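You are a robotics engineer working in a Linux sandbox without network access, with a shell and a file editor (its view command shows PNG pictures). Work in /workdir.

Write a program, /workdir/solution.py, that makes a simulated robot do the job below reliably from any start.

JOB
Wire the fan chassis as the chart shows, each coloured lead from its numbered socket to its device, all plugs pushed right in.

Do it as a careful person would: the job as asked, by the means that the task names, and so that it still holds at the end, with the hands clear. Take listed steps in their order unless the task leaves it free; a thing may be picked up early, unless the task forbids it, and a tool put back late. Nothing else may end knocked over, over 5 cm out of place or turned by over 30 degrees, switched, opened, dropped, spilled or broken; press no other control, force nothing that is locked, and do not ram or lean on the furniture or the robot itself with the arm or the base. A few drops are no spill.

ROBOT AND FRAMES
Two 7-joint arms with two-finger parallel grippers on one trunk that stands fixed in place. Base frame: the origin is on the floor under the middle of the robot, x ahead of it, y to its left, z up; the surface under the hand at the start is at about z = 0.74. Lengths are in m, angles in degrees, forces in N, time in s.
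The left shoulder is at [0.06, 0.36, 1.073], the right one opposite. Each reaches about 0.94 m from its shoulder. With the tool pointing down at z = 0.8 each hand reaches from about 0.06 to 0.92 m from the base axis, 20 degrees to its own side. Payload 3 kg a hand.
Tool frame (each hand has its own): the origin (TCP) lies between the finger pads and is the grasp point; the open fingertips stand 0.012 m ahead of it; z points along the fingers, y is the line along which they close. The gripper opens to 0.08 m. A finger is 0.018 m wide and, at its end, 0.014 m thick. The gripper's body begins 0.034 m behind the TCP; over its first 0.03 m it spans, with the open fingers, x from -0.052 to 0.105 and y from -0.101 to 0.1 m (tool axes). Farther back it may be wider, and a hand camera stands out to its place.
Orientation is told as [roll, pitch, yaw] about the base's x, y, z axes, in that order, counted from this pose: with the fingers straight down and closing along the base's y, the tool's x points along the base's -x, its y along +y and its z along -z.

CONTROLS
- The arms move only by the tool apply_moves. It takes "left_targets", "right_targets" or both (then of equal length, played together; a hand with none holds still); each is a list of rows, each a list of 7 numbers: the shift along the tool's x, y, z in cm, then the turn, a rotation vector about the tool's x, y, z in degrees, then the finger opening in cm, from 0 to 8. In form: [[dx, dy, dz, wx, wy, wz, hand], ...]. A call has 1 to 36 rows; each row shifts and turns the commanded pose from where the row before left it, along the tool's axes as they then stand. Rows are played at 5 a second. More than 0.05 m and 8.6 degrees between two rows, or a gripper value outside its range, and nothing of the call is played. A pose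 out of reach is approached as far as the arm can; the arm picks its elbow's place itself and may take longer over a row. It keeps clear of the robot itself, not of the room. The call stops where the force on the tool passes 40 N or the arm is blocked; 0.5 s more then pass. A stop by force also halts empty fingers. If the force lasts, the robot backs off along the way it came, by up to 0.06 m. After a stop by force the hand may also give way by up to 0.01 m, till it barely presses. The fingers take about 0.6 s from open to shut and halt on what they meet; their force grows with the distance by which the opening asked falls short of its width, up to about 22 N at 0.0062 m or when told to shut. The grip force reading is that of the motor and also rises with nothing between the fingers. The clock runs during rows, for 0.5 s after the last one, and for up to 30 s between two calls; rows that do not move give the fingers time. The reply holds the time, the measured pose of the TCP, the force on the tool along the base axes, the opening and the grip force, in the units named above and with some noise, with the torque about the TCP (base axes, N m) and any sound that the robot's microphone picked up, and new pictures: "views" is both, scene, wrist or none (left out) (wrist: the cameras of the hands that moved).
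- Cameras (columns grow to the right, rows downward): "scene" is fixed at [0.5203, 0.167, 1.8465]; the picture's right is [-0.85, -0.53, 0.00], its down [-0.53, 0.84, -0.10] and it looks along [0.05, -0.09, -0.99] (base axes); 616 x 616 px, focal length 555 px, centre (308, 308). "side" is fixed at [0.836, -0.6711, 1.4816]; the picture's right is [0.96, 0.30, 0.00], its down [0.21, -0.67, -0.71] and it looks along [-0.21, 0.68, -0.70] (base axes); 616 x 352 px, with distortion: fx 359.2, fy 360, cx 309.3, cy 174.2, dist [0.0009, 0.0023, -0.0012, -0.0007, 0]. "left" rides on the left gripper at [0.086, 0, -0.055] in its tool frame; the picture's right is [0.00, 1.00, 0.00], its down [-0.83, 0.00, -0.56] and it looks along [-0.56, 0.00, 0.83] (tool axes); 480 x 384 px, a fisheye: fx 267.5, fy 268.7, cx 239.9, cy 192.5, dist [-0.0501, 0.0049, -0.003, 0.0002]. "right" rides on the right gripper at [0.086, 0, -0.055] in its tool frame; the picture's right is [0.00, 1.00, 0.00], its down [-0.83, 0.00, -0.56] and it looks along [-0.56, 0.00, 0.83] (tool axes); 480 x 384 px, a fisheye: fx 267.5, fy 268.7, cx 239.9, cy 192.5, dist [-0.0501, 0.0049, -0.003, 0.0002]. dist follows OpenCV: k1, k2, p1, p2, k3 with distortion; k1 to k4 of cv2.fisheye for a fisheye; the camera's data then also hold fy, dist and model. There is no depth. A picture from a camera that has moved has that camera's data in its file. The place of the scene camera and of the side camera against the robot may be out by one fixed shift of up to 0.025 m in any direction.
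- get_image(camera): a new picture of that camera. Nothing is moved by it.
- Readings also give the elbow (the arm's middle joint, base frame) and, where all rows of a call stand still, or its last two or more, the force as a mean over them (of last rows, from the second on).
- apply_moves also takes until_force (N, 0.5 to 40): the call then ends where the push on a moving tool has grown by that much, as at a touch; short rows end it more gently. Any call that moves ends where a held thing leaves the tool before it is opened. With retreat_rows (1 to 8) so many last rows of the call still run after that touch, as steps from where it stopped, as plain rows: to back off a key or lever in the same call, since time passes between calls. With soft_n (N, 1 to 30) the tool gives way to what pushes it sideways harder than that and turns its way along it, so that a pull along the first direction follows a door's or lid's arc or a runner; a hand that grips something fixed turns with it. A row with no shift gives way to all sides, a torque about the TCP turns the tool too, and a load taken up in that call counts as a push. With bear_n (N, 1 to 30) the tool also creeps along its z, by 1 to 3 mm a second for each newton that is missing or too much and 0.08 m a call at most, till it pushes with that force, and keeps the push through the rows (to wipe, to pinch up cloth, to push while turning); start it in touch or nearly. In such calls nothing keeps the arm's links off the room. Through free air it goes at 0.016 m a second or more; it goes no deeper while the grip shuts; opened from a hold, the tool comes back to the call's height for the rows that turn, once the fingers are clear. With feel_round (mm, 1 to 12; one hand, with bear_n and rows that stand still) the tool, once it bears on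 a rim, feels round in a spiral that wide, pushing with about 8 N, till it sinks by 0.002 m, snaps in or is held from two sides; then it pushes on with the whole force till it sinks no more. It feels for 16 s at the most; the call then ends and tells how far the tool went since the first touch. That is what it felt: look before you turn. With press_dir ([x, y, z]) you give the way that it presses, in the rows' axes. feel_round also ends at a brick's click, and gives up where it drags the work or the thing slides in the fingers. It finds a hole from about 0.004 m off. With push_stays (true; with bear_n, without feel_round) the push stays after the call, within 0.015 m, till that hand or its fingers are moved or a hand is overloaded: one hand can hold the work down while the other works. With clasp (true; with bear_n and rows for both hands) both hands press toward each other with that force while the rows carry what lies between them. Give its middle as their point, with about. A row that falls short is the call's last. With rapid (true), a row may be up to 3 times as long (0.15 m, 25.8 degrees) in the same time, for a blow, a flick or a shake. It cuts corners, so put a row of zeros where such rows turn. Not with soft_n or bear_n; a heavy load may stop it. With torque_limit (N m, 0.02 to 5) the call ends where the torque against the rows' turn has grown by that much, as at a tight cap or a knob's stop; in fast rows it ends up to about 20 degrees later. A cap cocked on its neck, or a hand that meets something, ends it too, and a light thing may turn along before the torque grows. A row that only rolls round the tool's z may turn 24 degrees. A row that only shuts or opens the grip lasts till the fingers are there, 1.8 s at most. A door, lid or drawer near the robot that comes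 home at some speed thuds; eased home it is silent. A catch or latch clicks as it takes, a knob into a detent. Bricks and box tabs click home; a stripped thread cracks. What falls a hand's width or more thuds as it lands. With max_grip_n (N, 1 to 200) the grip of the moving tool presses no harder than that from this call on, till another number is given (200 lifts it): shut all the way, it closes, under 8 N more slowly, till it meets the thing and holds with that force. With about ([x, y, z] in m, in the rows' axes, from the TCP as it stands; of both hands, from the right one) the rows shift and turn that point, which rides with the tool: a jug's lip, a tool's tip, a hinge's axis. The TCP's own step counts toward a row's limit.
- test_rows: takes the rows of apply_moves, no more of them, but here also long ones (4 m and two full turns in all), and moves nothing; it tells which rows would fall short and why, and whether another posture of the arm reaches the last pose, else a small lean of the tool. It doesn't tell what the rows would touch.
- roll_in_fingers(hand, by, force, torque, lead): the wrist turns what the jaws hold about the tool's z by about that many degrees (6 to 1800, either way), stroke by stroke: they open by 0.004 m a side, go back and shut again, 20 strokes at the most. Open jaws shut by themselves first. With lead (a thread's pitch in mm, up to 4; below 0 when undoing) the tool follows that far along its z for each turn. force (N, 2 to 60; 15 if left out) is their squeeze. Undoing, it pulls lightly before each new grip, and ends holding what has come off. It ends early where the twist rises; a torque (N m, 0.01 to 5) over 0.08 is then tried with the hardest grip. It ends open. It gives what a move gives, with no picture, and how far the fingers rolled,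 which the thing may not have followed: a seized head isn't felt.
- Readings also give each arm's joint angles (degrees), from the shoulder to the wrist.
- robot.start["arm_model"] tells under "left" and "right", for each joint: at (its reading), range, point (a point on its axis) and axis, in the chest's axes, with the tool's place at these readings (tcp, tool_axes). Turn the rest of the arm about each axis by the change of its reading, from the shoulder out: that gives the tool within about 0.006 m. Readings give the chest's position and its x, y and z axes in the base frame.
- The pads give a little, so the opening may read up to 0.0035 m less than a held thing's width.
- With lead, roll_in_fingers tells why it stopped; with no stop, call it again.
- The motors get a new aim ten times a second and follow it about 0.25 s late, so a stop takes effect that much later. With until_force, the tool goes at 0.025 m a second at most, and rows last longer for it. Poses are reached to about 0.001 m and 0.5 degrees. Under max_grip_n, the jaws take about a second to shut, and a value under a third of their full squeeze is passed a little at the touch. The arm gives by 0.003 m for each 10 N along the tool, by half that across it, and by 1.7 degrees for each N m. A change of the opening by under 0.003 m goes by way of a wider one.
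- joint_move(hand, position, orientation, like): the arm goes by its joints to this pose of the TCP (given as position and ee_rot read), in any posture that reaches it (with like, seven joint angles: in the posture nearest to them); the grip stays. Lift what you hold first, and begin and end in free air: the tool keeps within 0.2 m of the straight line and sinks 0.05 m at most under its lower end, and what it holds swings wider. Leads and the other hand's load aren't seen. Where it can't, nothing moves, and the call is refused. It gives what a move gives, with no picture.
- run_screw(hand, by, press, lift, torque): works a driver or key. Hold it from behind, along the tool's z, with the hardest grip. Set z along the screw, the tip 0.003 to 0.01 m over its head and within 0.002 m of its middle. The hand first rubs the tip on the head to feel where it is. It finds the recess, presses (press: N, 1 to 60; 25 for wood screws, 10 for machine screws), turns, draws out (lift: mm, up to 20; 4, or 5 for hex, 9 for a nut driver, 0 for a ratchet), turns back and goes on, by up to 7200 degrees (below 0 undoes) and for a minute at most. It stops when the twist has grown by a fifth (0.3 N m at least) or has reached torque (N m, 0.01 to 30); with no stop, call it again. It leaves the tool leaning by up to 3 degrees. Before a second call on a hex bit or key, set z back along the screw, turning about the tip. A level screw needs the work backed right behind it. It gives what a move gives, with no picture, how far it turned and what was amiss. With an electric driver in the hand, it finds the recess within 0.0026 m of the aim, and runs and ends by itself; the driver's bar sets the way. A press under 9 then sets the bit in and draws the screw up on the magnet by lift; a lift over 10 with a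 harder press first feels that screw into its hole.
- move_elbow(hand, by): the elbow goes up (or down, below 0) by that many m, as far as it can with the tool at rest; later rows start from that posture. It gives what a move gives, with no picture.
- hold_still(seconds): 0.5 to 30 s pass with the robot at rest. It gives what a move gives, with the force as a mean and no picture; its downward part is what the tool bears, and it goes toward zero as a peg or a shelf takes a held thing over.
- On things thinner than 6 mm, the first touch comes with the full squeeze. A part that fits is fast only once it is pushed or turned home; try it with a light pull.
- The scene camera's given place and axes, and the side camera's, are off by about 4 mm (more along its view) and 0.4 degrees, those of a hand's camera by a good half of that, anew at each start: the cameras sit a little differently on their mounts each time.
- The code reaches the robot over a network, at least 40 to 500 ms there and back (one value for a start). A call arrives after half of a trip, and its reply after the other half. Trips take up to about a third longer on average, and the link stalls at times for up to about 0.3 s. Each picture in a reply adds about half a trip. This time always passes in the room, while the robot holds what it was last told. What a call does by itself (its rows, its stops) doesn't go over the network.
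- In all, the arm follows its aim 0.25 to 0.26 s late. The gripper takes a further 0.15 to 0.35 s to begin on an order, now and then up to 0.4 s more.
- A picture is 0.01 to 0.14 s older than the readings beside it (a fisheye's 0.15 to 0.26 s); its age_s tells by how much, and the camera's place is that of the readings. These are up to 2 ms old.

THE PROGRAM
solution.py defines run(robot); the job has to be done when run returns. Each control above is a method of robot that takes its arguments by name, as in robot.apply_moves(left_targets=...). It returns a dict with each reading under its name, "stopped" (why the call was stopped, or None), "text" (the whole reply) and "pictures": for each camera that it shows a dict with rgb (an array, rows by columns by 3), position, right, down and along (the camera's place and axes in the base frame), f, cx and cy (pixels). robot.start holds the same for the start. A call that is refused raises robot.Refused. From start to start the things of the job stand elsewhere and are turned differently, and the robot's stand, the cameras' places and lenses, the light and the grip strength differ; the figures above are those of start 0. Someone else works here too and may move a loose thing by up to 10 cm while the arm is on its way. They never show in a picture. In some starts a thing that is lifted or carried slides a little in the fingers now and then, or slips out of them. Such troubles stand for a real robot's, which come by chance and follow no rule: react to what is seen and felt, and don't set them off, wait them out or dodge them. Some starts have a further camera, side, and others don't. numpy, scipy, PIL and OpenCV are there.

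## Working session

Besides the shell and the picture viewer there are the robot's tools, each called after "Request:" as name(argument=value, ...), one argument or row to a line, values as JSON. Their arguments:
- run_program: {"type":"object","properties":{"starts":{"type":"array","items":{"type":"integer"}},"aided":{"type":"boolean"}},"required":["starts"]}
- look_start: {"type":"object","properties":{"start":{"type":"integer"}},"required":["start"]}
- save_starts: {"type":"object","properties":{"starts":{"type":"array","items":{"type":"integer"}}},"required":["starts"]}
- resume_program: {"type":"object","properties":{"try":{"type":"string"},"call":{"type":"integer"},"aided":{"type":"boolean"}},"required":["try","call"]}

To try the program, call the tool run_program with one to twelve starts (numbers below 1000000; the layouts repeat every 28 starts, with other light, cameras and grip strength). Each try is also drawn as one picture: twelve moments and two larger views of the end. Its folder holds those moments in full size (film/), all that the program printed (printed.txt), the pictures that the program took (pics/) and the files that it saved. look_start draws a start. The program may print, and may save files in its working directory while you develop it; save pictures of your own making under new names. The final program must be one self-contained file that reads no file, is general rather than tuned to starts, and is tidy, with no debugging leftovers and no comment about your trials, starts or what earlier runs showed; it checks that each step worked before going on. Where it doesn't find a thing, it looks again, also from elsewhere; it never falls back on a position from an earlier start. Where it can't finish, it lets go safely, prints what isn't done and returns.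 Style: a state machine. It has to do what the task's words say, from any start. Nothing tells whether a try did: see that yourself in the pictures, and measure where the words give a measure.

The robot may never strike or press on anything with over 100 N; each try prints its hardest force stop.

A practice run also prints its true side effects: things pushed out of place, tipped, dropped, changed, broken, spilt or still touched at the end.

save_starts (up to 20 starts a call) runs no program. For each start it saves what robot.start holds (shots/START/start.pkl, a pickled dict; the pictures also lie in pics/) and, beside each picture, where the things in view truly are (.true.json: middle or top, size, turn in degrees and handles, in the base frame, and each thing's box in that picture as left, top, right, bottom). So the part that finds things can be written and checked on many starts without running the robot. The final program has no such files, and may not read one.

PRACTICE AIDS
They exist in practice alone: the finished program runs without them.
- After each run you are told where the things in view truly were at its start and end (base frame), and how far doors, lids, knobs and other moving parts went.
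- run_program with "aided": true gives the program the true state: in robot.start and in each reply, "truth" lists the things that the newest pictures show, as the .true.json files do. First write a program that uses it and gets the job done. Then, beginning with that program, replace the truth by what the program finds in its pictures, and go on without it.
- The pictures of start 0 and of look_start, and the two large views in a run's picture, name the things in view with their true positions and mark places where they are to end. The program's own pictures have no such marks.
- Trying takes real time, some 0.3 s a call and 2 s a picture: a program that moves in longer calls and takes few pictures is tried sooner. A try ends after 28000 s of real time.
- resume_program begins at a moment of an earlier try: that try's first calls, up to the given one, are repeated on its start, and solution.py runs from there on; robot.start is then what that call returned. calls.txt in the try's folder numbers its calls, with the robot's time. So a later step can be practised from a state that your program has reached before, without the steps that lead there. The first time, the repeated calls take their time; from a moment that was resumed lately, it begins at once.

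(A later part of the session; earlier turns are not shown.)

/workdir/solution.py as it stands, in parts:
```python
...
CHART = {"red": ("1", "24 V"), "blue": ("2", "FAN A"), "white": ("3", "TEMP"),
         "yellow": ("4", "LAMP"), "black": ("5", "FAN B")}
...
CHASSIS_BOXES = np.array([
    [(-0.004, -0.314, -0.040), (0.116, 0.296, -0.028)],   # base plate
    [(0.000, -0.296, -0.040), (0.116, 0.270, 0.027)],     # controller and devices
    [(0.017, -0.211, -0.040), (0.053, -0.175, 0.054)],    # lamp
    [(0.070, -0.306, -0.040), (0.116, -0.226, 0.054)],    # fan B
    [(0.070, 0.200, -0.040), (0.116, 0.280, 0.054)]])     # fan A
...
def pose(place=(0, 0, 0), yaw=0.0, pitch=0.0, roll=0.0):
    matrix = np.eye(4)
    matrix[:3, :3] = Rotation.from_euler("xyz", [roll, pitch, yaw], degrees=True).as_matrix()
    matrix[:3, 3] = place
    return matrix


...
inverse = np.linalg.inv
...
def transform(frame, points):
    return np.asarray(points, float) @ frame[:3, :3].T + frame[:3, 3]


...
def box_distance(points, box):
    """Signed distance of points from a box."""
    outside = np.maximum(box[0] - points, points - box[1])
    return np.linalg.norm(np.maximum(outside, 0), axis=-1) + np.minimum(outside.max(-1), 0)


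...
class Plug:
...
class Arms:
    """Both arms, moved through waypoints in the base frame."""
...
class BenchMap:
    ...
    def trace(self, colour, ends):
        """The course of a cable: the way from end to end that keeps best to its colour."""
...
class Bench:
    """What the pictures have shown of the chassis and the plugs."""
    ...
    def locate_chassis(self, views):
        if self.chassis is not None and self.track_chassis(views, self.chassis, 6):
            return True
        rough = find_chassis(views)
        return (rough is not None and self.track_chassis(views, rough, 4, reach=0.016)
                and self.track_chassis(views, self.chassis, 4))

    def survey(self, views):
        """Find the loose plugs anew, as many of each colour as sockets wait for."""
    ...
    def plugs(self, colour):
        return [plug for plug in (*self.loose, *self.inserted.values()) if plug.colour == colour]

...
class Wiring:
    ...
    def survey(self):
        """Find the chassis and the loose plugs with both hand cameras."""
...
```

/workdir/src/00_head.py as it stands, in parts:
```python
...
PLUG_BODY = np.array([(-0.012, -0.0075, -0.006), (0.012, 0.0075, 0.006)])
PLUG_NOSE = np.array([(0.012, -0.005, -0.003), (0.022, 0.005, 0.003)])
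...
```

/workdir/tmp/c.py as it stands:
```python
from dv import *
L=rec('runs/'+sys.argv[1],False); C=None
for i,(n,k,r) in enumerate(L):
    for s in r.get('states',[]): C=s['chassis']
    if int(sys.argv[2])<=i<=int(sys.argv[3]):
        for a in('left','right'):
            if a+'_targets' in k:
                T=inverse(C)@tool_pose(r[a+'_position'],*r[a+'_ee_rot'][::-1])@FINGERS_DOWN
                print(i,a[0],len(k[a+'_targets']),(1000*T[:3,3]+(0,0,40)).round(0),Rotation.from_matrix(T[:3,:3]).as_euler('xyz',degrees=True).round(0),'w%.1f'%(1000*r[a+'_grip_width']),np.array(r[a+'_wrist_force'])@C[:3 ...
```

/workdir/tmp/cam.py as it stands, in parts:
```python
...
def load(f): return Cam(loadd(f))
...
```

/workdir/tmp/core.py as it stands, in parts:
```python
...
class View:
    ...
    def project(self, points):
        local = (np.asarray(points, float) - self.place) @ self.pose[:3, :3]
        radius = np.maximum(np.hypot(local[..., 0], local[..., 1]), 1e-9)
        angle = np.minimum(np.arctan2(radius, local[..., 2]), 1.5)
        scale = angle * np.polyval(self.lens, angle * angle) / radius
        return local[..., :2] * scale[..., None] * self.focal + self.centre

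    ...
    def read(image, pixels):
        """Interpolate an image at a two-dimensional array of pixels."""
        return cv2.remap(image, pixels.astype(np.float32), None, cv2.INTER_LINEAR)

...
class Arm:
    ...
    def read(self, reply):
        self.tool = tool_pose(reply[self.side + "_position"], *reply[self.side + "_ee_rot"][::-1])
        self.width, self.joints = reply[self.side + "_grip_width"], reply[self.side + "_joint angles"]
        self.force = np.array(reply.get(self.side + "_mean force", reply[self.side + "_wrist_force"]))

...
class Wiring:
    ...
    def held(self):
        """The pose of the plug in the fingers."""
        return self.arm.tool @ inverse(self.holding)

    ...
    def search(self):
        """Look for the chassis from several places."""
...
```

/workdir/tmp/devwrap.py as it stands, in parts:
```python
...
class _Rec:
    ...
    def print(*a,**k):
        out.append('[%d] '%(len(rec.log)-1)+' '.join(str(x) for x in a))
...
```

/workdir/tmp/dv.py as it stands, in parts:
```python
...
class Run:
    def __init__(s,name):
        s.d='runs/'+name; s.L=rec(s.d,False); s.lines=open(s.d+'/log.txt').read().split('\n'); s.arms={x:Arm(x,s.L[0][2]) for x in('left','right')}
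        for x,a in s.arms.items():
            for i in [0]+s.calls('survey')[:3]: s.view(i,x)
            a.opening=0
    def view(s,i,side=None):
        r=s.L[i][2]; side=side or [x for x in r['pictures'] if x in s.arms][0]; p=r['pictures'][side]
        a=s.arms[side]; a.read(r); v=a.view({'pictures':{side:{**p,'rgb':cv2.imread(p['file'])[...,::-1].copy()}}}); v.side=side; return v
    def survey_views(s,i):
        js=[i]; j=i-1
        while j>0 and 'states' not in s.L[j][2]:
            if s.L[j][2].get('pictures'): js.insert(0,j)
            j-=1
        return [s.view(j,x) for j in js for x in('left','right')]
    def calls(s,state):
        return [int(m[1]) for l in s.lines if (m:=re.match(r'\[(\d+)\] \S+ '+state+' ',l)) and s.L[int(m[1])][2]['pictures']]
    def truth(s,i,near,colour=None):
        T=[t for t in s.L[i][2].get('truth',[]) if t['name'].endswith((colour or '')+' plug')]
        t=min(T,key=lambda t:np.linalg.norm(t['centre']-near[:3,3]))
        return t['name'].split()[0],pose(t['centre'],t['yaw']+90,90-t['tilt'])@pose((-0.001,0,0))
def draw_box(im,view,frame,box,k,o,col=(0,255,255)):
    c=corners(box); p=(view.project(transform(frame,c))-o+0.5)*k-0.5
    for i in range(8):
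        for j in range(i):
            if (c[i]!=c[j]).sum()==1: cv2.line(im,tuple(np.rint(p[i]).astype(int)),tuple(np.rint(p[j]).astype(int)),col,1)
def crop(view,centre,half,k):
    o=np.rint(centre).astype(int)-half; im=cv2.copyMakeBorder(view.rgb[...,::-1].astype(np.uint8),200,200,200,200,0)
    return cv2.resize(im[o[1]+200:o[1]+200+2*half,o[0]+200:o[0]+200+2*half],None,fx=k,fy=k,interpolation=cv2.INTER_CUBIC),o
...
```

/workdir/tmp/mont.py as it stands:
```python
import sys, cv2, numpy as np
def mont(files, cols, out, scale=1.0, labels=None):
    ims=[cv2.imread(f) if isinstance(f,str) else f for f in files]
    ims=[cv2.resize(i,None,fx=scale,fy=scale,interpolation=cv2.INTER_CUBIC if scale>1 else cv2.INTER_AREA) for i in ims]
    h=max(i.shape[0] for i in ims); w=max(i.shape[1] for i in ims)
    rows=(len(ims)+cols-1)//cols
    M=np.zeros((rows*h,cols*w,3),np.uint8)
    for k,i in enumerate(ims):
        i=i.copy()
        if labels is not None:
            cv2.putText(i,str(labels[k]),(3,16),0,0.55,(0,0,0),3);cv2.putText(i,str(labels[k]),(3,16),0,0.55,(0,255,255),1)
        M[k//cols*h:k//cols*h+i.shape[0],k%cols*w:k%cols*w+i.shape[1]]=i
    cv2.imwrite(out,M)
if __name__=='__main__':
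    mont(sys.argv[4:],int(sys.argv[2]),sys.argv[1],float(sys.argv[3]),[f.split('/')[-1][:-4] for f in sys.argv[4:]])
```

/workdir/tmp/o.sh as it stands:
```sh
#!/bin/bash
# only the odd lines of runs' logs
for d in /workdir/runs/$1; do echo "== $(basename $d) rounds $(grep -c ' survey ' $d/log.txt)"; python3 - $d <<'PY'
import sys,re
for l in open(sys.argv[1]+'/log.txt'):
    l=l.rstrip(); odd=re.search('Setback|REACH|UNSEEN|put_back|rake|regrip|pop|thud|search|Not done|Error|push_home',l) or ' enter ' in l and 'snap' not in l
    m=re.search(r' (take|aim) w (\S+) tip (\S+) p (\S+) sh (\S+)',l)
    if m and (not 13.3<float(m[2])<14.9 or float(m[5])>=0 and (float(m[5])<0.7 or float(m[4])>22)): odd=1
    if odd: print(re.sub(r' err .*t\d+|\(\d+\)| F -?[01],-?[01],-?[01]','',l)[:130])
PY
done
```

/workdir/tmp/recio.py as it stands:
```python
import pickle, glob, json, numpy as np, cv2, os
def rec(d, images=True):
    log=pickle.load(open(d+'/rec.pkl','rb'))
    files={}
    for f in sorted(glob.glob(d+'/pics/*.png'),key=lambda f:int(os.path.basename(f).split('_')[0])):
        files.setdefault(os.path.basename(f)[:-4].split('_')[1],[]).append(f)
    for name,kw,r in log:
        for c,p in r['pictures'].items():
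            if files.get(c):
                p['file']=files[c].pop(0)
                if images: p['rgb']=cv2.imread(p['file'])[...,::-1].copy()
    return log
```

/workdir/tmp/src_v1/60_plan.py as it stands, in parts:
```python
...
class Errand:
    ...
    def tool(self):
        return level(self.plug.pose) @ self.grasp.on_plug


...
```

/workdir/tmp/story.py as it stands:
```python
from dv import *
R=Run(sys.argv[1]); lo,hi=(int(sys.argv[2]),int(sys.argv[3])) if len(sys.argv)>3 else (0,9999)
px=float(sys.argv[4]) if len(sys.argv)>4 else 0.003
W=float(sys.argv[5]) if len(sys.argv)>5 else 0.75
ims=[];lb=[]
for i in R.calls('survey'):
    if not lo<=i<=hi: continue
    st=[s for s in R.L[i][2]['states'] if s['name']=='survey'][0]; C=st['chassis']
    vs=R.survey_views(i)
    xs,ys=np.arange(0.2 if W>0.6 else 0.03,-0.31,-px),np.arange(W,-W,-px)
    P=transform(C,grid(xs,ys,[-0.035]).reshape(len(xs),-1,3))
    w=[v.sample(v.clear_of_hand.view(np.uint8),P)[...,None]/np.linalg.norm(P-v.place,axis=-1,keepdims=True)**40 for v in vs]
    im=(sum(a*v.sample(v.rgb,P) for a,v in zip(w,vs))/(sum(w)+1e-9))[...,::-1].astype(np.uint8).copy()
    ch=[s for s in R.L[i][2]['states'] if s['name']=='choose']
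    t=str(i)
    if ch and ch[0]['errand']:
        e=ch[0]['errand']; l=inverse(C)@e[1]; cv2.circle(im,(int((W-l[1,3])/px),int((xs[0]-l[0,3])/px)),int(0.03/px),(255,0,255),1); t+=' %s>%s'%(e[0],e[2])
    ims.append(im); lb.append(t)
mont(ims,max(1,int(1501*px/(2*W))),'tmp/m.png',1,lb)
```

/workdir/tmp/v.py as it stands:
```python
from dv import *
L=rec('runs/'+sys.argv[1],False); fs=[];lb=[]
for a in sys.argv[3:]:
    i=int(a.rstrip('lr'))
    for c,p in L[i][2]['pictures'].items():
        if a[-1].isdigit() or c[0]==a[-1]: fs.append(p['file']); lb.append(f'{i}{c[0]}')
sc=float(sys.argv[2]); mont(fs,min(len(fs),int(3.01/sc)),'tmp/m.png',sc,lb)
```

View /workdir/tmp/m.png

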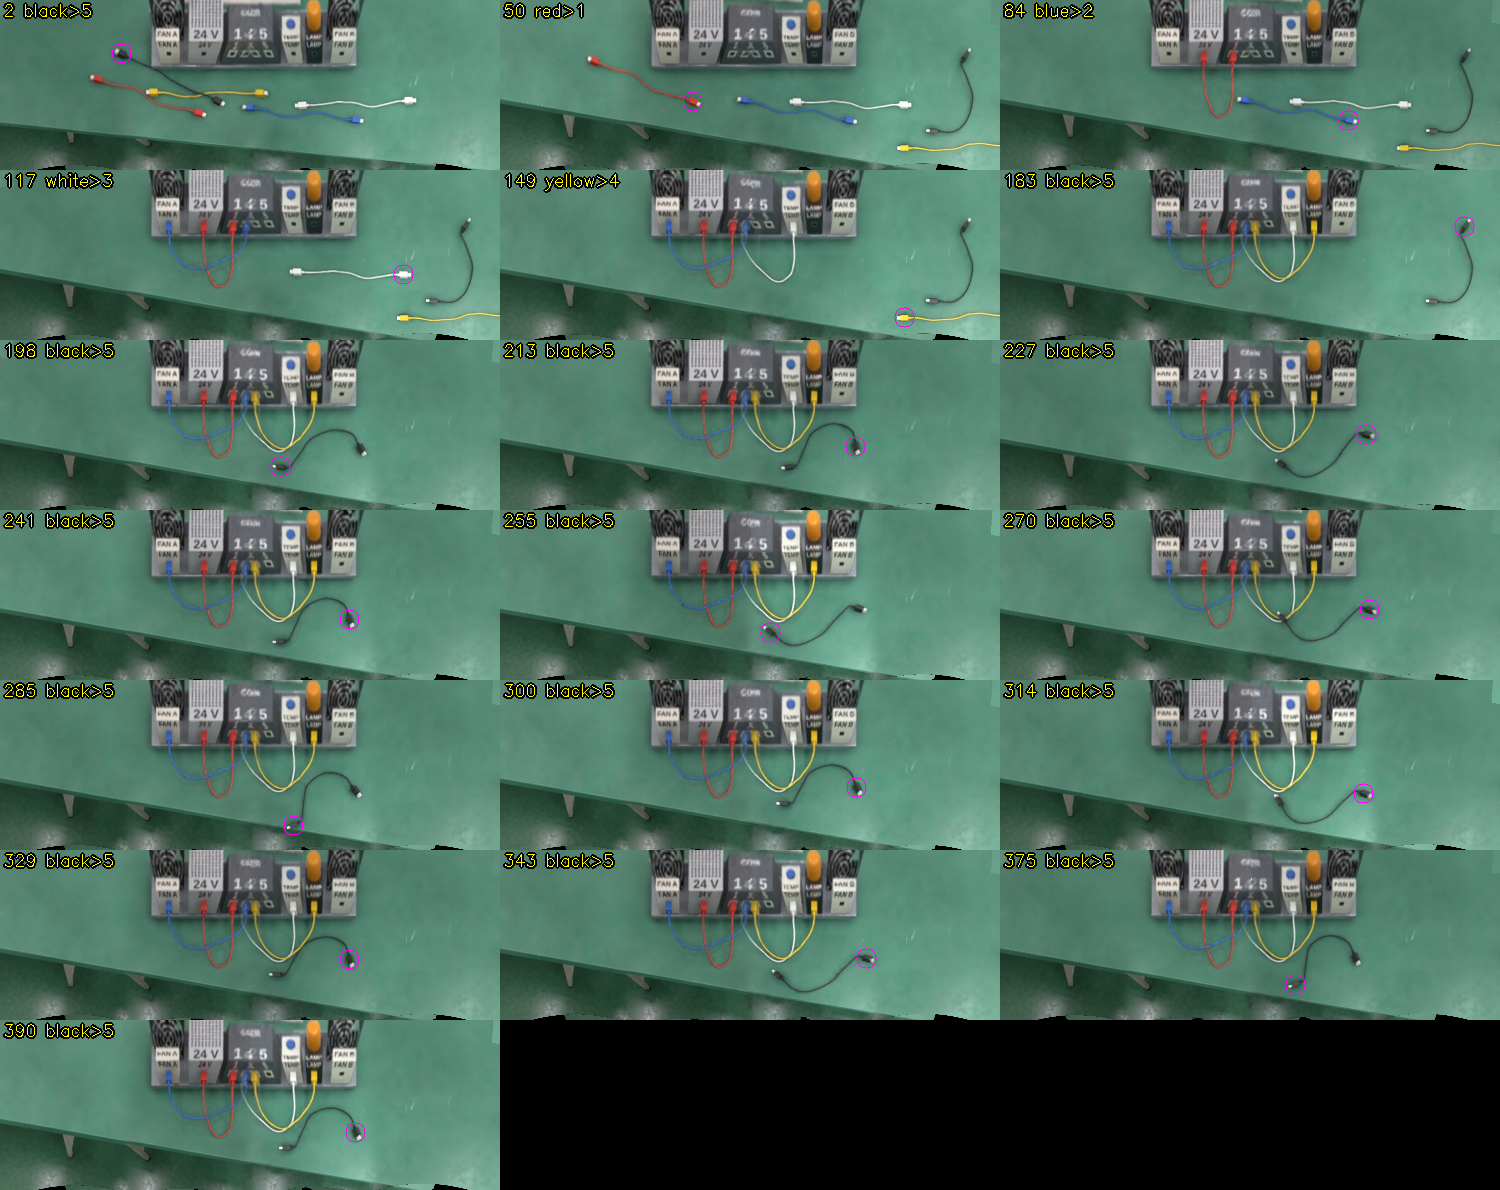

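```bash
cd /workdir && python3 - <<'EOF'
s=open('/workdir/tmp/dv.py').read()
s=s.replace("js=[i]; j=i-1","js=[i]*bool(s.L[i][2].get('pictures')); j=i-1")
s=s.replace("and s.L[int(m[1])][2]['pictures']]","and (state=='survey' or s.L[int(m[1])][2]['pictures'])]")
s=s.replace("for i in [0]+s.calls('survey')[:3]: s.view(i,x)","for i in [0,1,2]:\n                if x in s.L[i][2]['pictures']: s.view(i,x)")
open('/workdir/tmp/dv.py','w').write(s)
EOF
python3 tmp/c.py 018_start8 3 32 | cut -c1-150; grep "^\[\(2\|4\|1[0-9]\|2[0-9]\|3[0-6]\)\] " runs/018_start8/log.txt | grep -v survey | cut -c1-150; python3 tmp/story.py 018_start8 0 40 0.0015
```

```text
3 l 9 [ 47. 399. 139.] [-0.  0. 60.] w60.0 [0.8 0.5 0.1] 
3 r 9 [-200. -518.  260.] [-0. -8.  0.] w79.9 [-0.2 -0.4  1.3] 
4 l 4 [ 45. 397.  74.] [ 0. -0. 60.] w60.0 [-0.4 -0.6 -0.3]  left
5 l 6 [ 40. 383.  30.] [-0. -8. 64.] w24.1 [ 0.6 -0.3  0.2] 
6 l 6 [ 39. 384.  14.] [ 0. -8. 64.] w24.1 [-0.4 -0.3 -0.2] 
7 l 5 [ 39. 383.  14.] [-0. -7. 64.] w13.8 [-0.1  0.  -0.1] 
8 l 3 [ 39. 383.  74.] [ 0. -8. 64.] w13.8 [-0.3  0.1 -0.8] 
9 l 19 [-63. 176. 413.] [ 0. -8. 44.] w13.8 [0.4 0.3 0.2] 
10 l 31 [-145.   64.  414.] [   0.   -8. -100.] w13.8 [0.5 0.6 0.3] 
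11 l 18 [-192. -212.   75.] [   0.   -8. -100.] w13.8 [-0.1 -1.4  0.2] 
12 l 3 [-191. -212.   27.] [   0.   -8. -100.] w13.8 [-0.3  0.   0.2] 
13 l 5 [-193. -211.   15.] [   0.   -8. -100.] w13.8 [0.1 0.2 1. ] 
14 l 2 [-193. -211.   15.] [  -0.   -8. -100.] w49.9 [ 0.   0.2 -0.5] 
15 l 6 [-194. -212.  140.] [  -0.   -8. -100.] w49.9 [ 0.1 -0.3  0.4] 
16 l 15 [-210.  201.  249.] [-0. -8. -0.] w79.5 [-0.3  0.7 -0.2]  right left
16 r 15 [-208. -200.  251.] [ 0. -8. -0.] w79.9 [ 0.7  0.5 -0.3]  right left
17 l 10 [-254.  499.  260.] [ 0. -8.  4.] w79.5 [ 0.1  0.4 -1.1]  right left
17 r 10 [-187. -540.  259.] [-0. -8.  4.] w79.9 [-0.1  0.1 -0.1]  right left
19 l 28 [-199.  521.  260.] [ 0. -8.  0.] w79.5 [0.3 0.  0.8] 
19 r 28 [-180. -190.  142.] [  -0.   -8. -137.] w60.1 [-0.3  0.9  0.7] 
20 r 4 [-181. -190.   73.] [   0.   -8. -137.] w60.1 [-0.6  0.6 -0.3]  right
21 r 7 [-179. -192.   31.] [   0.  -15. -124.] w24.0 [-0.2 -0.5  0.4] 
22 r 6 [-179. -192.   15.] [  -0.  -15. -124.] w24.0 [-0.2  0.7  0.2] 
23 r 5 [-179. -191.   15.] [  -0.  -15. -124.] w17.5 [-0.1  0.4 -0.3] 
24 r 3 [-179. -192.   74.] [  -0.  -15. -124.] w17.5 [-0.2  0.6 -1. ] 
25 r 18 [-133.    6.  414.] [  -0.  -15. -108.] w17.5 [ 0.4 -0.2 -0.9] 
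26 r 36 [-174. -331.  415.] [  0. -15.  61.] w17.5 [-0.7 -0.3 -1.1] 
27 r 24 [-195. -510.  416.] [ -0. -15. -40.] w17.5 [-0.4  0.3 -1.3] 
28 r 18 [  18. -689.   76.] [ -0. -15. -40.] w17.5 [-0.5 -0.4 -0.6] 
29 r 11 [  14. -695.   80.] [ 56.  -8. -52.] w17.5 [ 0.5  0.1 -0.2] 
30 r 2 [  14. -696.   80.] [ 56.  -8. -52.] w50.4 [-0.1 -0.7 -0.3] 
31 r 3 [  13. -695.  140.] [ 56.  -8. -52.] w50.4 [ 0.  -0.5  0.3] 
32 l 16 [-211.  199.  249.] [ 0. -8.  0.] w79.5 [0.6 0.6 0. ]  right left
32 r 16 [-212. -201.  250.] [-0. -8.  0.] w80.0 [-0.1 -0.5 -0.4]  right left
[2] 6s(1) choose black -4,38,60->for red left p8 r0 s0 b1 y4.5 h0 cost 5.8 err -2.9,0.1,-0.7 -4 t90
[4] 14s(0) approach black -4,39,64->for red left p8 r0 s0 b1 y4.5 h0 cost 3.2 err -1.2,-0.5,0.0 0 t90
[11] 39s(0) hoist 19,-21,-100 w13.8
[14] 43s(0) lay_down 19,-21,-100
[18] 59s(0) choose black 18,-19,-121->for red right p8 r0 s-15 b1 y4.5 h0 cost 4.0 err 1.1,-1.8,-4.1 1 t90
[20] 67s(0) approach black 18,-19,-124->for red right p15 r0 s0 b1 y4.5 h0 cost 3.3 err 2.1,-0.6,-4.0 -2 t90
[24] 75s(0) take w 17.5 tip -1.0,0.0,-2.7 p 15 sh -1.00 F -0,1,-1 err 2.6,0.1,55.5 -2 t90
[28] 98s(1) hoist -2,-69,-40 w17.5
[30] 105s(0) lay_down -2,-69,-40
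[34] 120s(0) choose yellow 5,0,-106->for red right p8 r-15 s180 b1 y4.5 h0 cost 5.5 err 0.5,-0.7,-1.7 -2 t90
[36] 125s(0) approach yellow 5,0,-104->for red right p8 r-15 s180 b1 y4.5 h0 cost 4.9 err 1.0,-0.2,0.0 1 t90
```

View /workdir/tmp/m.png

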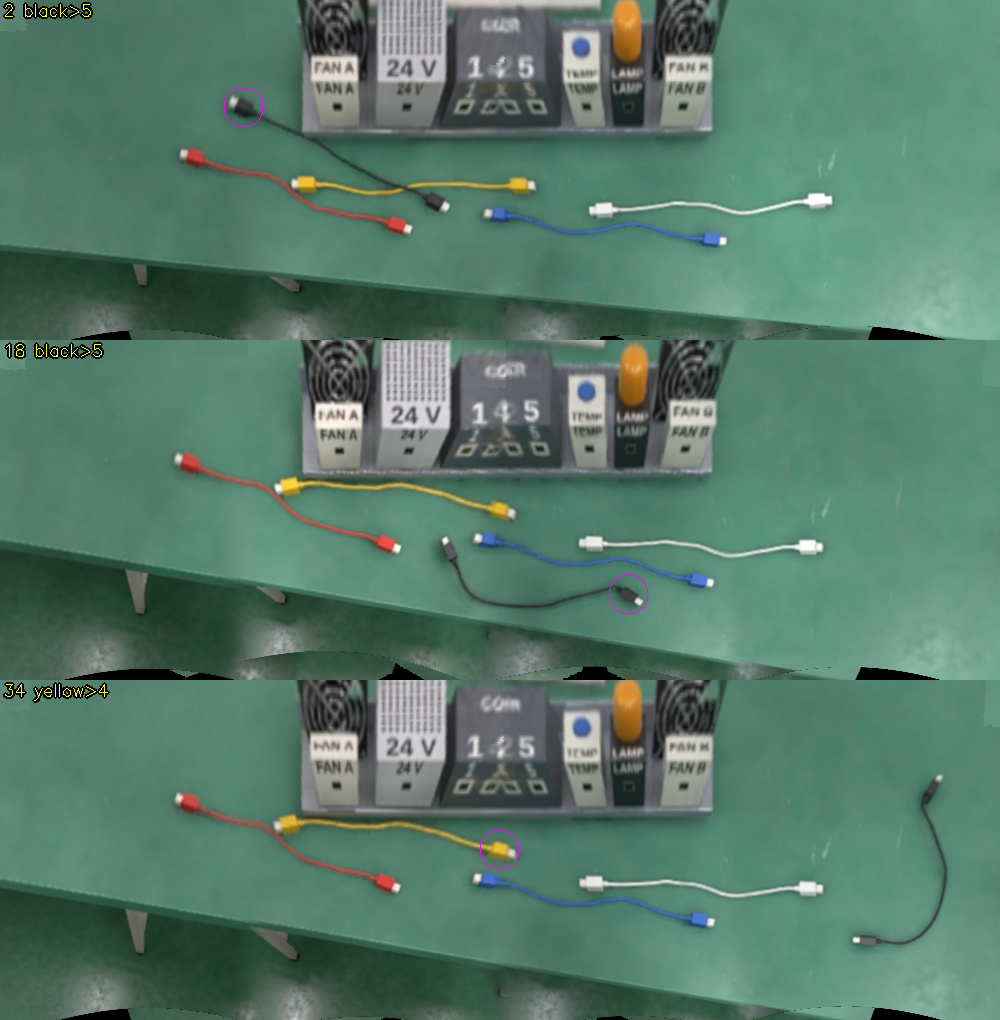

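```bash
cd /workdir && cat > tmp/t35.py <<'EOF'
from dv import *
L=rec('runs/'+sys.argv[1],False)
for i in map(int,sys.argv[3:]):
    print(i,L[i][2]['clock'],[(t['name'],np.round(t['centre'],3).tolist(),t.get('yaw'),t.get('tilt')) for t in L[i][2].get('truth',[]) if re.search(sys.argv[2],t['name'])])
EOF
python3 tmp/t35.py 018_start8 'chassis|yellow plug|black plug' 0 2 4 16 17; grep -h "survey" runs/018_start8/log.txt | cut -c1-42 | head -12; python3 tmp/v.py 018_start8 1.4 1l 4l
```

```text
0 0.0 [('yellow plug', [0.581, 0.37, 0.746], 5.0, 90), ('yellow plug', [0.611, 0.049, 0.746], -175.0, 90), ('black plug', [0.687, 0.476, 0.746], -20.0, 90), ('black plug', [0.575, 0.175, 0.746], 159.0, 88), ('fan chassis', [0.743, 0.084, 0.787], -84.0, 0)]
2 5.9 [('yellow plug', [0.581, 0.37, 0.746], 5.0, 90), ('yellow plug', [0.611, 0.049, 0.746], -175.0, 90), ('black plug', [0.687, 0.476, 0.746], -20.0, 90), ('black plug', [0.575, 0.175, 0.746], 159.0, 88)]
4 14.3 [('yellow plug', [0.581, 0.37, 0.746], 5.0, 90), ('yellow plug', [0.611, 0.049, 0.746], -175.0, 90), ('black plug', [0.687, 0.476, 0.746], -20.0, 90), ('black plug', [0.575, 0.175, 0.746], 159.0, 88), ('fan chassis', [0.743, 0.084, 0.787], -84.0, 0)]
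16 49.2 [('yellow plug', [0.594, 0.386, 0.746], 21.0, 90), ('yellow plug', [0.612, 0.067, 0.746], 175.0, 90), ('black plug', [0.518, -0.145, 0.75], 157.0, 90), ('black plug', [0.537, 0.134, 0.751], -70.0, 84), ('fan chassis', [0.724, 0.077, 0.787], -80.0, 0)]
17 53.5 [('yellow plug', [0.594, 0.386, 0.746], 21.0, 90), ('yellow plug', [0.612, 0.067, 0.746], 175.0, 90), ('black plug', [0.518, -0.145, 0.75], 157.0, 90), ('black plug', [0.537, 0.134, 0.751], -70.0, 84)]
[2] 6s(3) survey 684.8,85.5 5.70 red:4,46,
[18] 59s(4) survey 664.5,75.5 9.43 red:-2,
[34] 120s(2) survey 665.6,76.0 9.64 red:11
[50] 166s(3) survey 665.0,75.4 9.79 red:-2
[69] 225s(2) survey 665.8,74.9 9.72 red:13
[84] 261s(3) survey 664.8,75.1 9.82 blu:10
[102] 318s(2) survey 664.6,75.2 9.83 blu:1
[117] 355s(2) survey 665.1,75.3 9.83 whi:1
[135] 413s(2) survey 664.4,75.6 9.94 whi:1
[149] 448s(2) survey 664.3,75.4 9.82 yel:2
[168] 502s(1) survey 665.5,75.7 9.97 yel:1
[183] 538s(1) survey 665.1,75.0 9.93 bla:-
```

View /workdir/tmp/m.png

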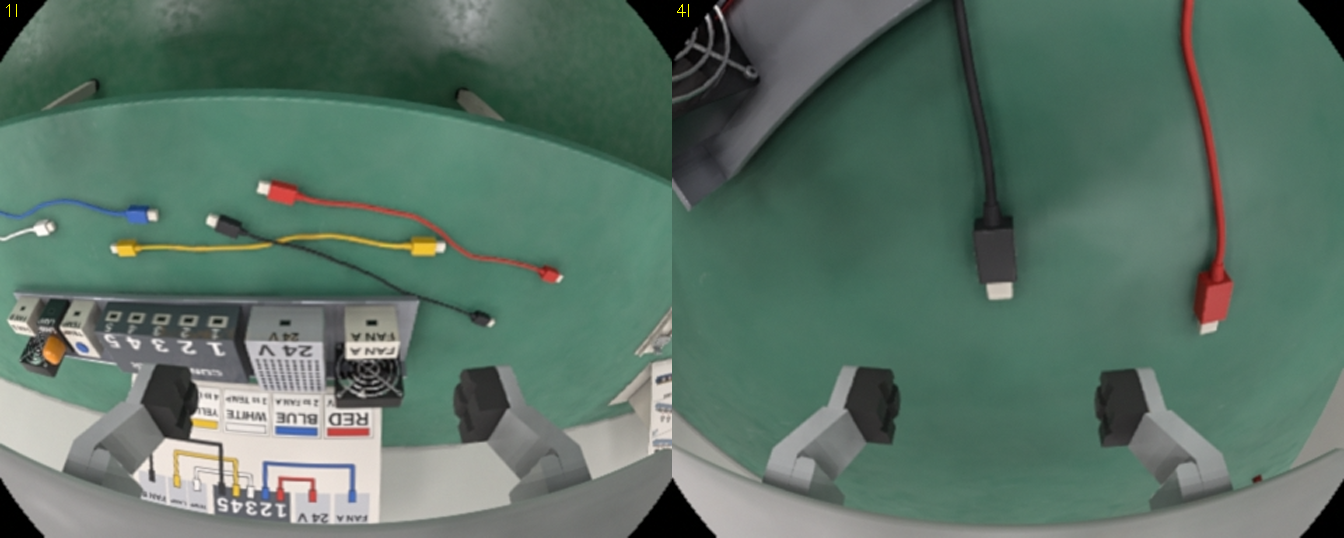

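```bash
cd /workdir && cp solution.py tmp/solution_dev.py && python3 - <<'EOF'
import pickle
L=pickle.load(open('runs/018_start8/rec.pkl','rb'))
rows=L[9][1]['left_targets']
open('solution.py','w').write('''
import numpy as np
rows=%r
def run(robot):
    r=robot.apply_moves(left_targets=[[0]*7],views='both')
    for i in range(0,len(rows),2):
        r=robot.apply_moves(left_targets=rows[i:i+2],views='both')
        print(i,r['left_position'],r['left_wrist_force'],[(t['name'][:5],np.round(t['centre'],3).tolist()) for t in r.get('truth',[]) if t['name'] in('fan chassis','black plug')])
'''%rows)
EOF
```

```text
(no output)
```

Request:
resume_program(
  try="018_start8",
  call=8,
  aided=true,
)

```text
start 8: the program ran to its end; ended at 39 s after 11 calls; force stops 0; side effects: black lead a is still touched; picture: runs/019_start8/film.png
truly, at the start (base frame, m): red lead middle [0.569, 0.384, 0.743]; red plug middle [0.604, 0.541, 0.746], turned -13.0 degrees; red plug middle [0.533, 0.227, 0.746], turned 167.0 degrees; blue lead middle [0.562, -0.083, 0.743]; blue plug middle [0.565, 0.078, 0.746], turned -1.0 degrees; blue plug middle [0.558, -0.244, 0.746], turned 179.0 degrees; white lead middle [0.61, -0.238, 0.743]; white plug middle [0.587, -0.078, 0.746], turned 8.0 degrees; white plug middle [0.633, -0.397, 0.746], turned -172.0 degrees; yellow lead middle [0.596, 0.209, 0.743]; yellow plug middle [0.581, 0.37, 0.746], turned 5.0 degrees; yellow plug middle [0.611, 0.049, 0.746], turned -175.0 degrees; black lead middle [0.631, 0.325, 0.743]; black plug middle [0.687, 0.476, 0.746], turned -20.0 degrees; black plug middle [0.575, 0.175, 0.746], turned 159.0 degrees; fan chassis middle [0.743, 0.084, 0.787], turned -84.0 degrees
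truly, at the end (base frame, m): red lead middle [0.569, 0.384, 0.743]; red plug middle [0.604, 0.541, 0.746], turned -13.0 degrees; red plug middle [0.533, 0.227, 0.746], turned 167.0 degrees; blue lead middle [0.562, -0.083, 0.743]; blue plug middle [0.565, 0.078, 0.746], turned -1.0 degrees; blue plug middle [0.558, -0.244, 0.746], turned 179.0 degrees; white lead middle [0.61, -0.238, 0.743]; white plug middle [0.587, -0.078, 0.746], turned 8.0 degrees; white plug middle [0.633, -0.397, 0.746], turned -172.0 degrees; yellow lead middle [0.608, 0.215, 0.743]; yellow plug middle [0.583, 0.373, 0.746], turned 8.0 degrees; yellow plug middle [0.61, 0.057, 0.746], turned 172.0 degrees; black lead middle [0.579, 0.218, 1.015]; black plug middle [0.608, 0.258, 1.145], turned -41.0 degrees; black plug middle [0.576, 0.207, 0.855], turned 178.0 degrees; fan chassis middle [0.742, 0.083, 0.787], turned -84.0 degrees
0 [0.6759, 0.4465, 0.8506] [0.1, -1.1, -4.3] [('black', [0.678, 0.452, 0.842]), ('black', [0.585, 0.207, 0.747]), ('fan c', [0.743, 0.084, 0.787])]
2 [0.6673, 0.4221, 0.8888] [0.0, 0.5, 0.3] [('black', [0.67, 0.427, 0.88]), ('black', [0.591, 0.211, 0.746]), ('fan c', [0.742, 0.083, 0.787])]
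4 [0.659, 0.3973, 0.9243] [1.0, 0.3, -0.9] [('black', [0.662, 0.402, 0.916]), ('black', [0.591, 0.211, 0.746]), ('fan c', [0.742, 0.083, 0.787])]
6 [0.648, 0.3694, 0.9566] [-0.8, 0.5, 0.0] [('black', [0.651, 0.374, 0.948]), ('black', [0.591, 0.211, 0.747]), ('fan c', [0.742, 0.083, 0.787])]
8 [0.6362, 0.3368, 0.984] [0.5, 0.0, -0.5] [('black', [0.639, 0.342, 0.975]), ('black', [0.588, 0.203, 0.749]), ('fan c', [0.742, 0.083, 0.787])]
10 [0.6232, 0.3038, 1.0119] [0.2, 0.6, -0.3] [('black', [0.627, 0.308, 1.003]), ('black', [0.587, 0.2, 0.752]), ('fan c', [0.742, 0.083, 0.787])]
12 [0.611, 0.2703, 1.0398] [0.0, 0.8, -0.1] [('black', [0.615, 0.275, 1.031]), ('black', [0.585, 0.193, 0.759]), ('fan c', [0.742, 0.083, 0.787])]
14 [0.6048, 0.2539, 1.0793] [0.6, -0.6, -0.3] [('black', [0.608, 0.258, 1.071]), ('black', [0.572, 0.218, 0.78]), ('fan c', [0.742, 0.083, 0.787])]
16 [0.6044, 0.2542, 1.1286] [0.7, -0.3, 0.3] [('black', [0.608, 0.258, 1.12]), ('black', [0.578, 0.201, 0.831]), ('fan c', [0.742, 0.083, 0.787])]
18 [0.6041, 0.2543, 1.1532] [-0.3, -0.5, -0.7] [('black', [0.608, 0.259, 1.145]), ('black', [0.576, 0.208, 0.855]), ('fan c', [0.742, 0.083, 0.787])]
```

```bash
cd /workdir && cp tmp/solution_dev.py solution.py; cat > tmp/t36.py <<'EOF'
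from dv import *
import pickle,types
TR=pickle.load(open('tmp/truth.pkl','rb'))
for i in map(int,sys.argv[1:]):
    st=pickle.load(open(f'shots/{i}/start.pkl','rb'))
    arms=Arms(types.SimpleNamespace(start=st)); b=Bench(); vs=[a.view(st) for a in arms.both]; b.locate_chassis(vs); b.survey(vs)
    b.loose=[Plug(t['name'].split()[0],pose(t['centre'],t['yaw']+90),2) for t in TR[i] if t['name'].endswith('plug')]
    for c in CHART:
        co=b.map.trace(c,[p.pose[:3,3] for p in b.plugs(c)]); l=transform(inverse(b.chassis),co); d=box_distance(l[:,:2],CHASSIS_BOXES[0][:,:2]); k=d.argmin()
        if d[k]<0.012: print(i,c,'%.1f'%(1000*d[k]),(100*l[k,:2]).round(),[(100*l[j,:2]).round().tolist() for j in (0,-1)],[(t['centre'][2].round(3),t['tilt']) for t in TR[i] if t['name']==c+' plug'] if 0 else '')
EOF
python3 tmp/t36.py $(seq 0 13) > tmp/a.txt & python3 tmp/t36.py $(seq 14 27) > tmp/b.txt; wait; cat tmp/a.txt tmp/b.txt; tmp/o.sh '018_start[136]*'
```

```text
1 yellow 11.5 [-2. 30.] [[-7.0, 14.0], [4.0, 45.0]] 
8 black -1.8 [-0. 29.] [[-10.0, 10.0], [4.0, 39.0]] 
== 018_start10 rounds 17
== 018_start11 rounds 13
[94] 275s enter -2.2,-0.3,-0.4!
[95] 278s push_home 0.7,-0.4,-0.7  snap
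== 018_start12 rounds 16
[68] 184s take w 14.0 tip -0.7,0.0,-0.7 p 37 sh 1.00
[68] Setback in HOIST: there is no room for the yellow lead
== 018_start3 rounds 15
[165] 475s enter -10.6,-2.5,-1.8!
[222] 635s enter -2.4,0.5,0.1!
[223] 637s push_home 1.4,0.4,-0.2!  snap
== 018_start6 rounds 15
[63] 180s enter -5.7,-0.5,-0.3!
[64] 182s push_home -5.6,-0.7,-0.8!
[70] 190s regrip .
[70] Setback in REGRIP: there is no plug in socket 1
[192] 505s enter -0.3,0.1,0.9!
[193] 507s push_home 2.2,0.3,0.6  snap
```

```bash
cd /workdir && grep "^\[\(5[0-9]\|6[0-9]\|7[0-9]\|8[0-9]\)\] " runs/018_start6/log.txt | grep -v "survey\|choose" | cut -c1-150; python3 tmp/c.py 018_start6 61 65; grep "^\[\(6[0-9]\|7[0-9]\)\] " runs/018_start12/log.txt | grep -v "survey\|choose" | cut -c1-150; grep "^\[\(16[0-9]\)\] " runs/018_start3/log.txt | grep -v "survey\|choose" | cut -c1-150;  python3 tmp/v.py 018_start6 1.4 61l 52l
```

```text
[52] 151s(0) approach red -3,43,-66->1 left p8 r0 s0 b1 y4.5 h0 cost 3.3 err 0.2,0.4,-1.0 0 t84
[56] 159s(0) take w 14.3 tip -1.0,0.0,-3.7 p 8 sh -1.00 F 0,1,-0 err 0.2,1.1,58.7 1 t84
[59] 170s(0) hoist 15,9,-90 w14.4
[61] 175s(0) aim w 14.2 tip -2.5,-0.0,-3.8 p 4 sh 1.00 F 0,-0,-0 dc -0.0,0.3 err 2.4,-0.1,-1.1 1 t88
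[63] 180s(0) enter -5.7,-0.5,-0.3! 
[64] 182s(0) push_home -5.6,-0.7,-0.8! 
[70] 190s(0) regrip .
[70] Setback in REGRIP: there is no plug in socket 1
[76] 206s(0) approach red 16,31,91->1 left p8 r0 s-15 b1 y4.5 h0 cost 3.4 err -1.1,0.5,-0.0 -1 t90
[80] 213s(0) take w 14.4 tip -1.0,0.0,-3.6 p 8 sh -1.00 F -0,-0,0 err -0.7,-0.4,60.1 -16 t90
[83] 229s(0) hoist 15,16,-90 w13.7
[86] 233s(0) lay_down 15,16,-90
61 l 4 [-57.  71.  49.] [ -0. -10.   0.] w14.2 [-0.3 -0.3  0.9]  left
62 l 5 [-30.  72.  47.] [-0. -4. -0.] w14.2 [-0.2  0.8 -0.1] 
63 l 20 [-21.  71.  48.] [ 0. -4. -0.] w14.2 [-1.4  1.3  0.4] stopped in row 15 (left hand): the force on the tool changed by as muc
64 l 11 [-21.  71.  47.] [-0. -4. -0.] w14.2 [-4.2 -1.2  0.3] stopped in row 7 (left hand): the force on the tool changed by as much
65 l 2 [-21.  71.  47.] [-0. -4. -0.] w23.3 [ 0.3 -0.3  0. ] 
[63] 174s(1) approach yellow 20,-21,101->4 right p22 r0 s0 b1 y4.5 h0 cost 3.6 err -0.5,0.3,-1.0 1 t84
[68] 184s(0) take w 14.0 tip -0.7,0.0,-0.7 p 37 sh 1.00 F -0,-0,0 err -2.3,0.4,-1.3 -1 t85
[68] 184s(0) hoist 19,-24,100 w14.0
[68] Setback in HOIST: there is no room for the yellow lead
[70] 188s(0) lay_down 19,-24,100
[76] 205s(0) approach yellow 19,-24,100->4 right p8 r0 s0 b1 y4.5 h0 cost 4.9 err -0.5,0.4,-1.0 0 t83
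[160] 464s(0) take w 14.2 tip -0.3,0.0,-2.5 p 7 sh 1.00 F 0,0,0 err -0.1,-0.1,-0.4 -0 t90
[162] 469s(0) aim w 14.1 tip -0.3,0.0,-2.5 p 7 sh 1.00 F 0,0,-0 dc -0.0,1.4 err 0.4,-0.3,-0.0 0 t90
[165] 475s(0) enter -10.6,-2.5,-1.8! 
[166] 477s(0) aim w 14.1 tip -0.1,0.0,-2.5 p 8 sh 1.00 F -0,-0,0 dc -0.0,-0.0 err 0.0,-0.2,-0.5 0 t90
[168] 484s(0) enter -0.7,0.2,-0.2!  snap
```

View /workdir/tmp/m.png

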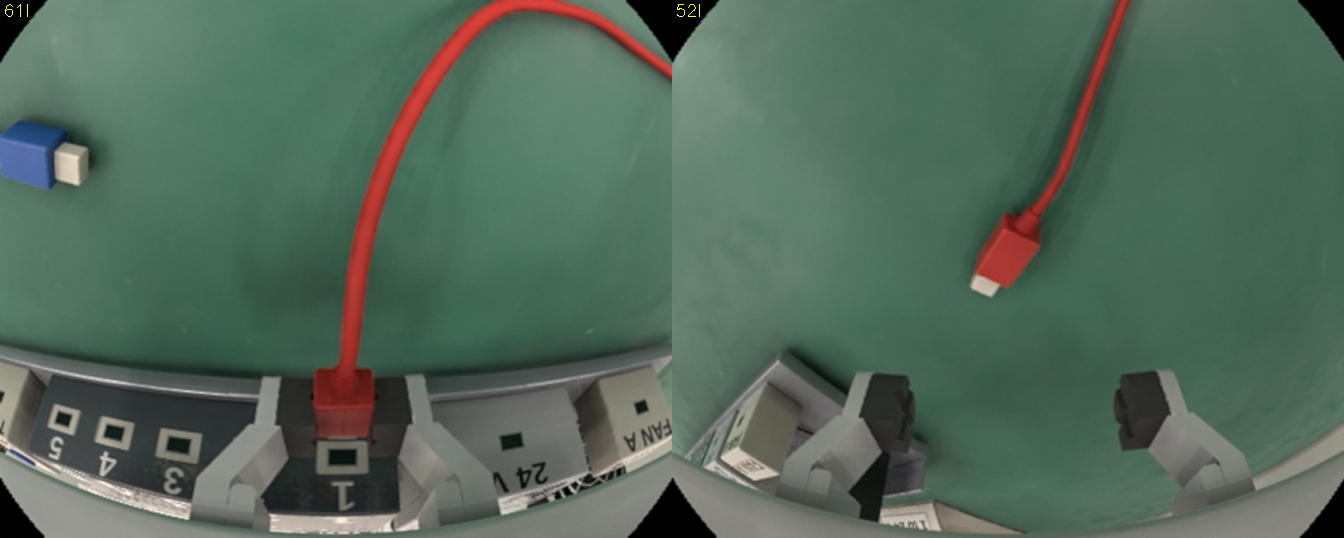

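```bash
cd /workdir && cat > tmp/z.py <<'EOF'
from dv import *
ims=[];lb=[]
for a in sys.argv[1:]:
    name,i=a.split(':'); i=int(i); R=Run(name); v=R.view(i)
    st=[s for s in R.L[i][2]['states'] if s['holding'] is not None][-1]; held=v.tool@inverse(st['holding'])
    im,o=crop(v,v.project(held[:3,3]),45,4); ims.append(im.copy()); lb.append(a)
    for b in(PLUG_BODY,PLUG_NOSE): draw_box(im,v,held,b,4,o)
    ims.append(im); lb.append('')
    print(a,[ (t['centre'],t['yaw'],t['tilt']) for t in R.L[i][2].get('truth',[]) if 'plug' in t['name'] and np.linalg.norm(t['centre']-held[:3,3])<0.02],held[:3,3].round(4).tolist())
mont(ims,4,'tmp/m.png',1,lb)
EOF
grep " aim " runs/018_start6/log.txt | cut -c1-130; python3 tmp/z.py 018_start6:61 018_start3:162
```

```text
[61] 175s(0) aim w 14.2 tip -2.5,-0.0,-3.8 p 4 sh 1.00 F 0,-0,-0 dc -0.0,0.3 err 2.4,-0.1,-1.1 1 t88
[98] 267s(0) aim w 13.8 tip -2.6,-0.0,-3.9 p 8 sh 1.00 F 0,-0,-0 dc 0.0,0.3 err 0.8,0.1,-1.0 -1 t90
[112] 300s(0) aim w 14.3 tip -5.6,0.0,-5.3 p 3 sh 1.00 F 0,0,-0 dc -0.0,-0.0 err 0.6,-0.5,-1.3 -1 t89
[129] 350s(0) aim w 14.2 tip -1.2,0.2,-1.7 p 7 sh 1.00 F -0,-0,-0 dc -0.0,0.1 err -1.0,-0.5,-0.5 -0 t90
[144] 385s(0) aim w 13.9 tip -1.2,0.0,-3.9 p 7 sh 1.00 F 0,-0,-0 dc 0.0,0.1 err -0.7,0.4,-0.7 1 t91
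[158] 420s(0) aim w 14.1 tip -1.3,0.1,-2.0 p 7 sh 1.00 F 0,0,-0 dc -0.0,-0.1 err -0.5,-0.5,0.1 -0 t92
[172] 452s(0) aim w 14.1 tip -1.7,0.2,-3.7 p 8 sh 1.00 F 0,0,-0 dc 0.0,-0.3 err -1.2,-0.6,0.3 -0 t90
[190] 500s(0) aim w 14.5 tip -2.2,-0.0,-4.8 p 9 sh 0.86 F 0,0,-0 dc -0.0,0.1 err 1.1,-0.3,-0.5 -0 t88
[207] 538s(0) aim w 14.0 tip -2.4,0.0,-3.7 p 8 sh 1.00 F 0,-0,-0 dc -0.0,-0.5 err -0.2,0.1,0.1 -0 t89
[225] 585s(0) aim w 14.1 tip -1.6,0.3,-4.1 p 7 sh 0.86 F 0,-0,-0 dc -0.0,-0.3 err -0.3,-0.5,-0.6 -0 t90
[241] 620s(0) aim w 14.1 tip -1.9,0.1,-3.4 p 8 sh 0.86 F -0,0,-0 dc 0.0,-0.4 err 0.7,-0.7,-0.4 0 t89
018_start6:61 [([0.706, 0.13, 0.782], -83.0, 88)] [0.7074, 0.1301, 0.7809]
018_start3:162 [([0.664, -0.007, 0.785], -92.0, 90)] [0.6634, -0.0073, 0.785]
```

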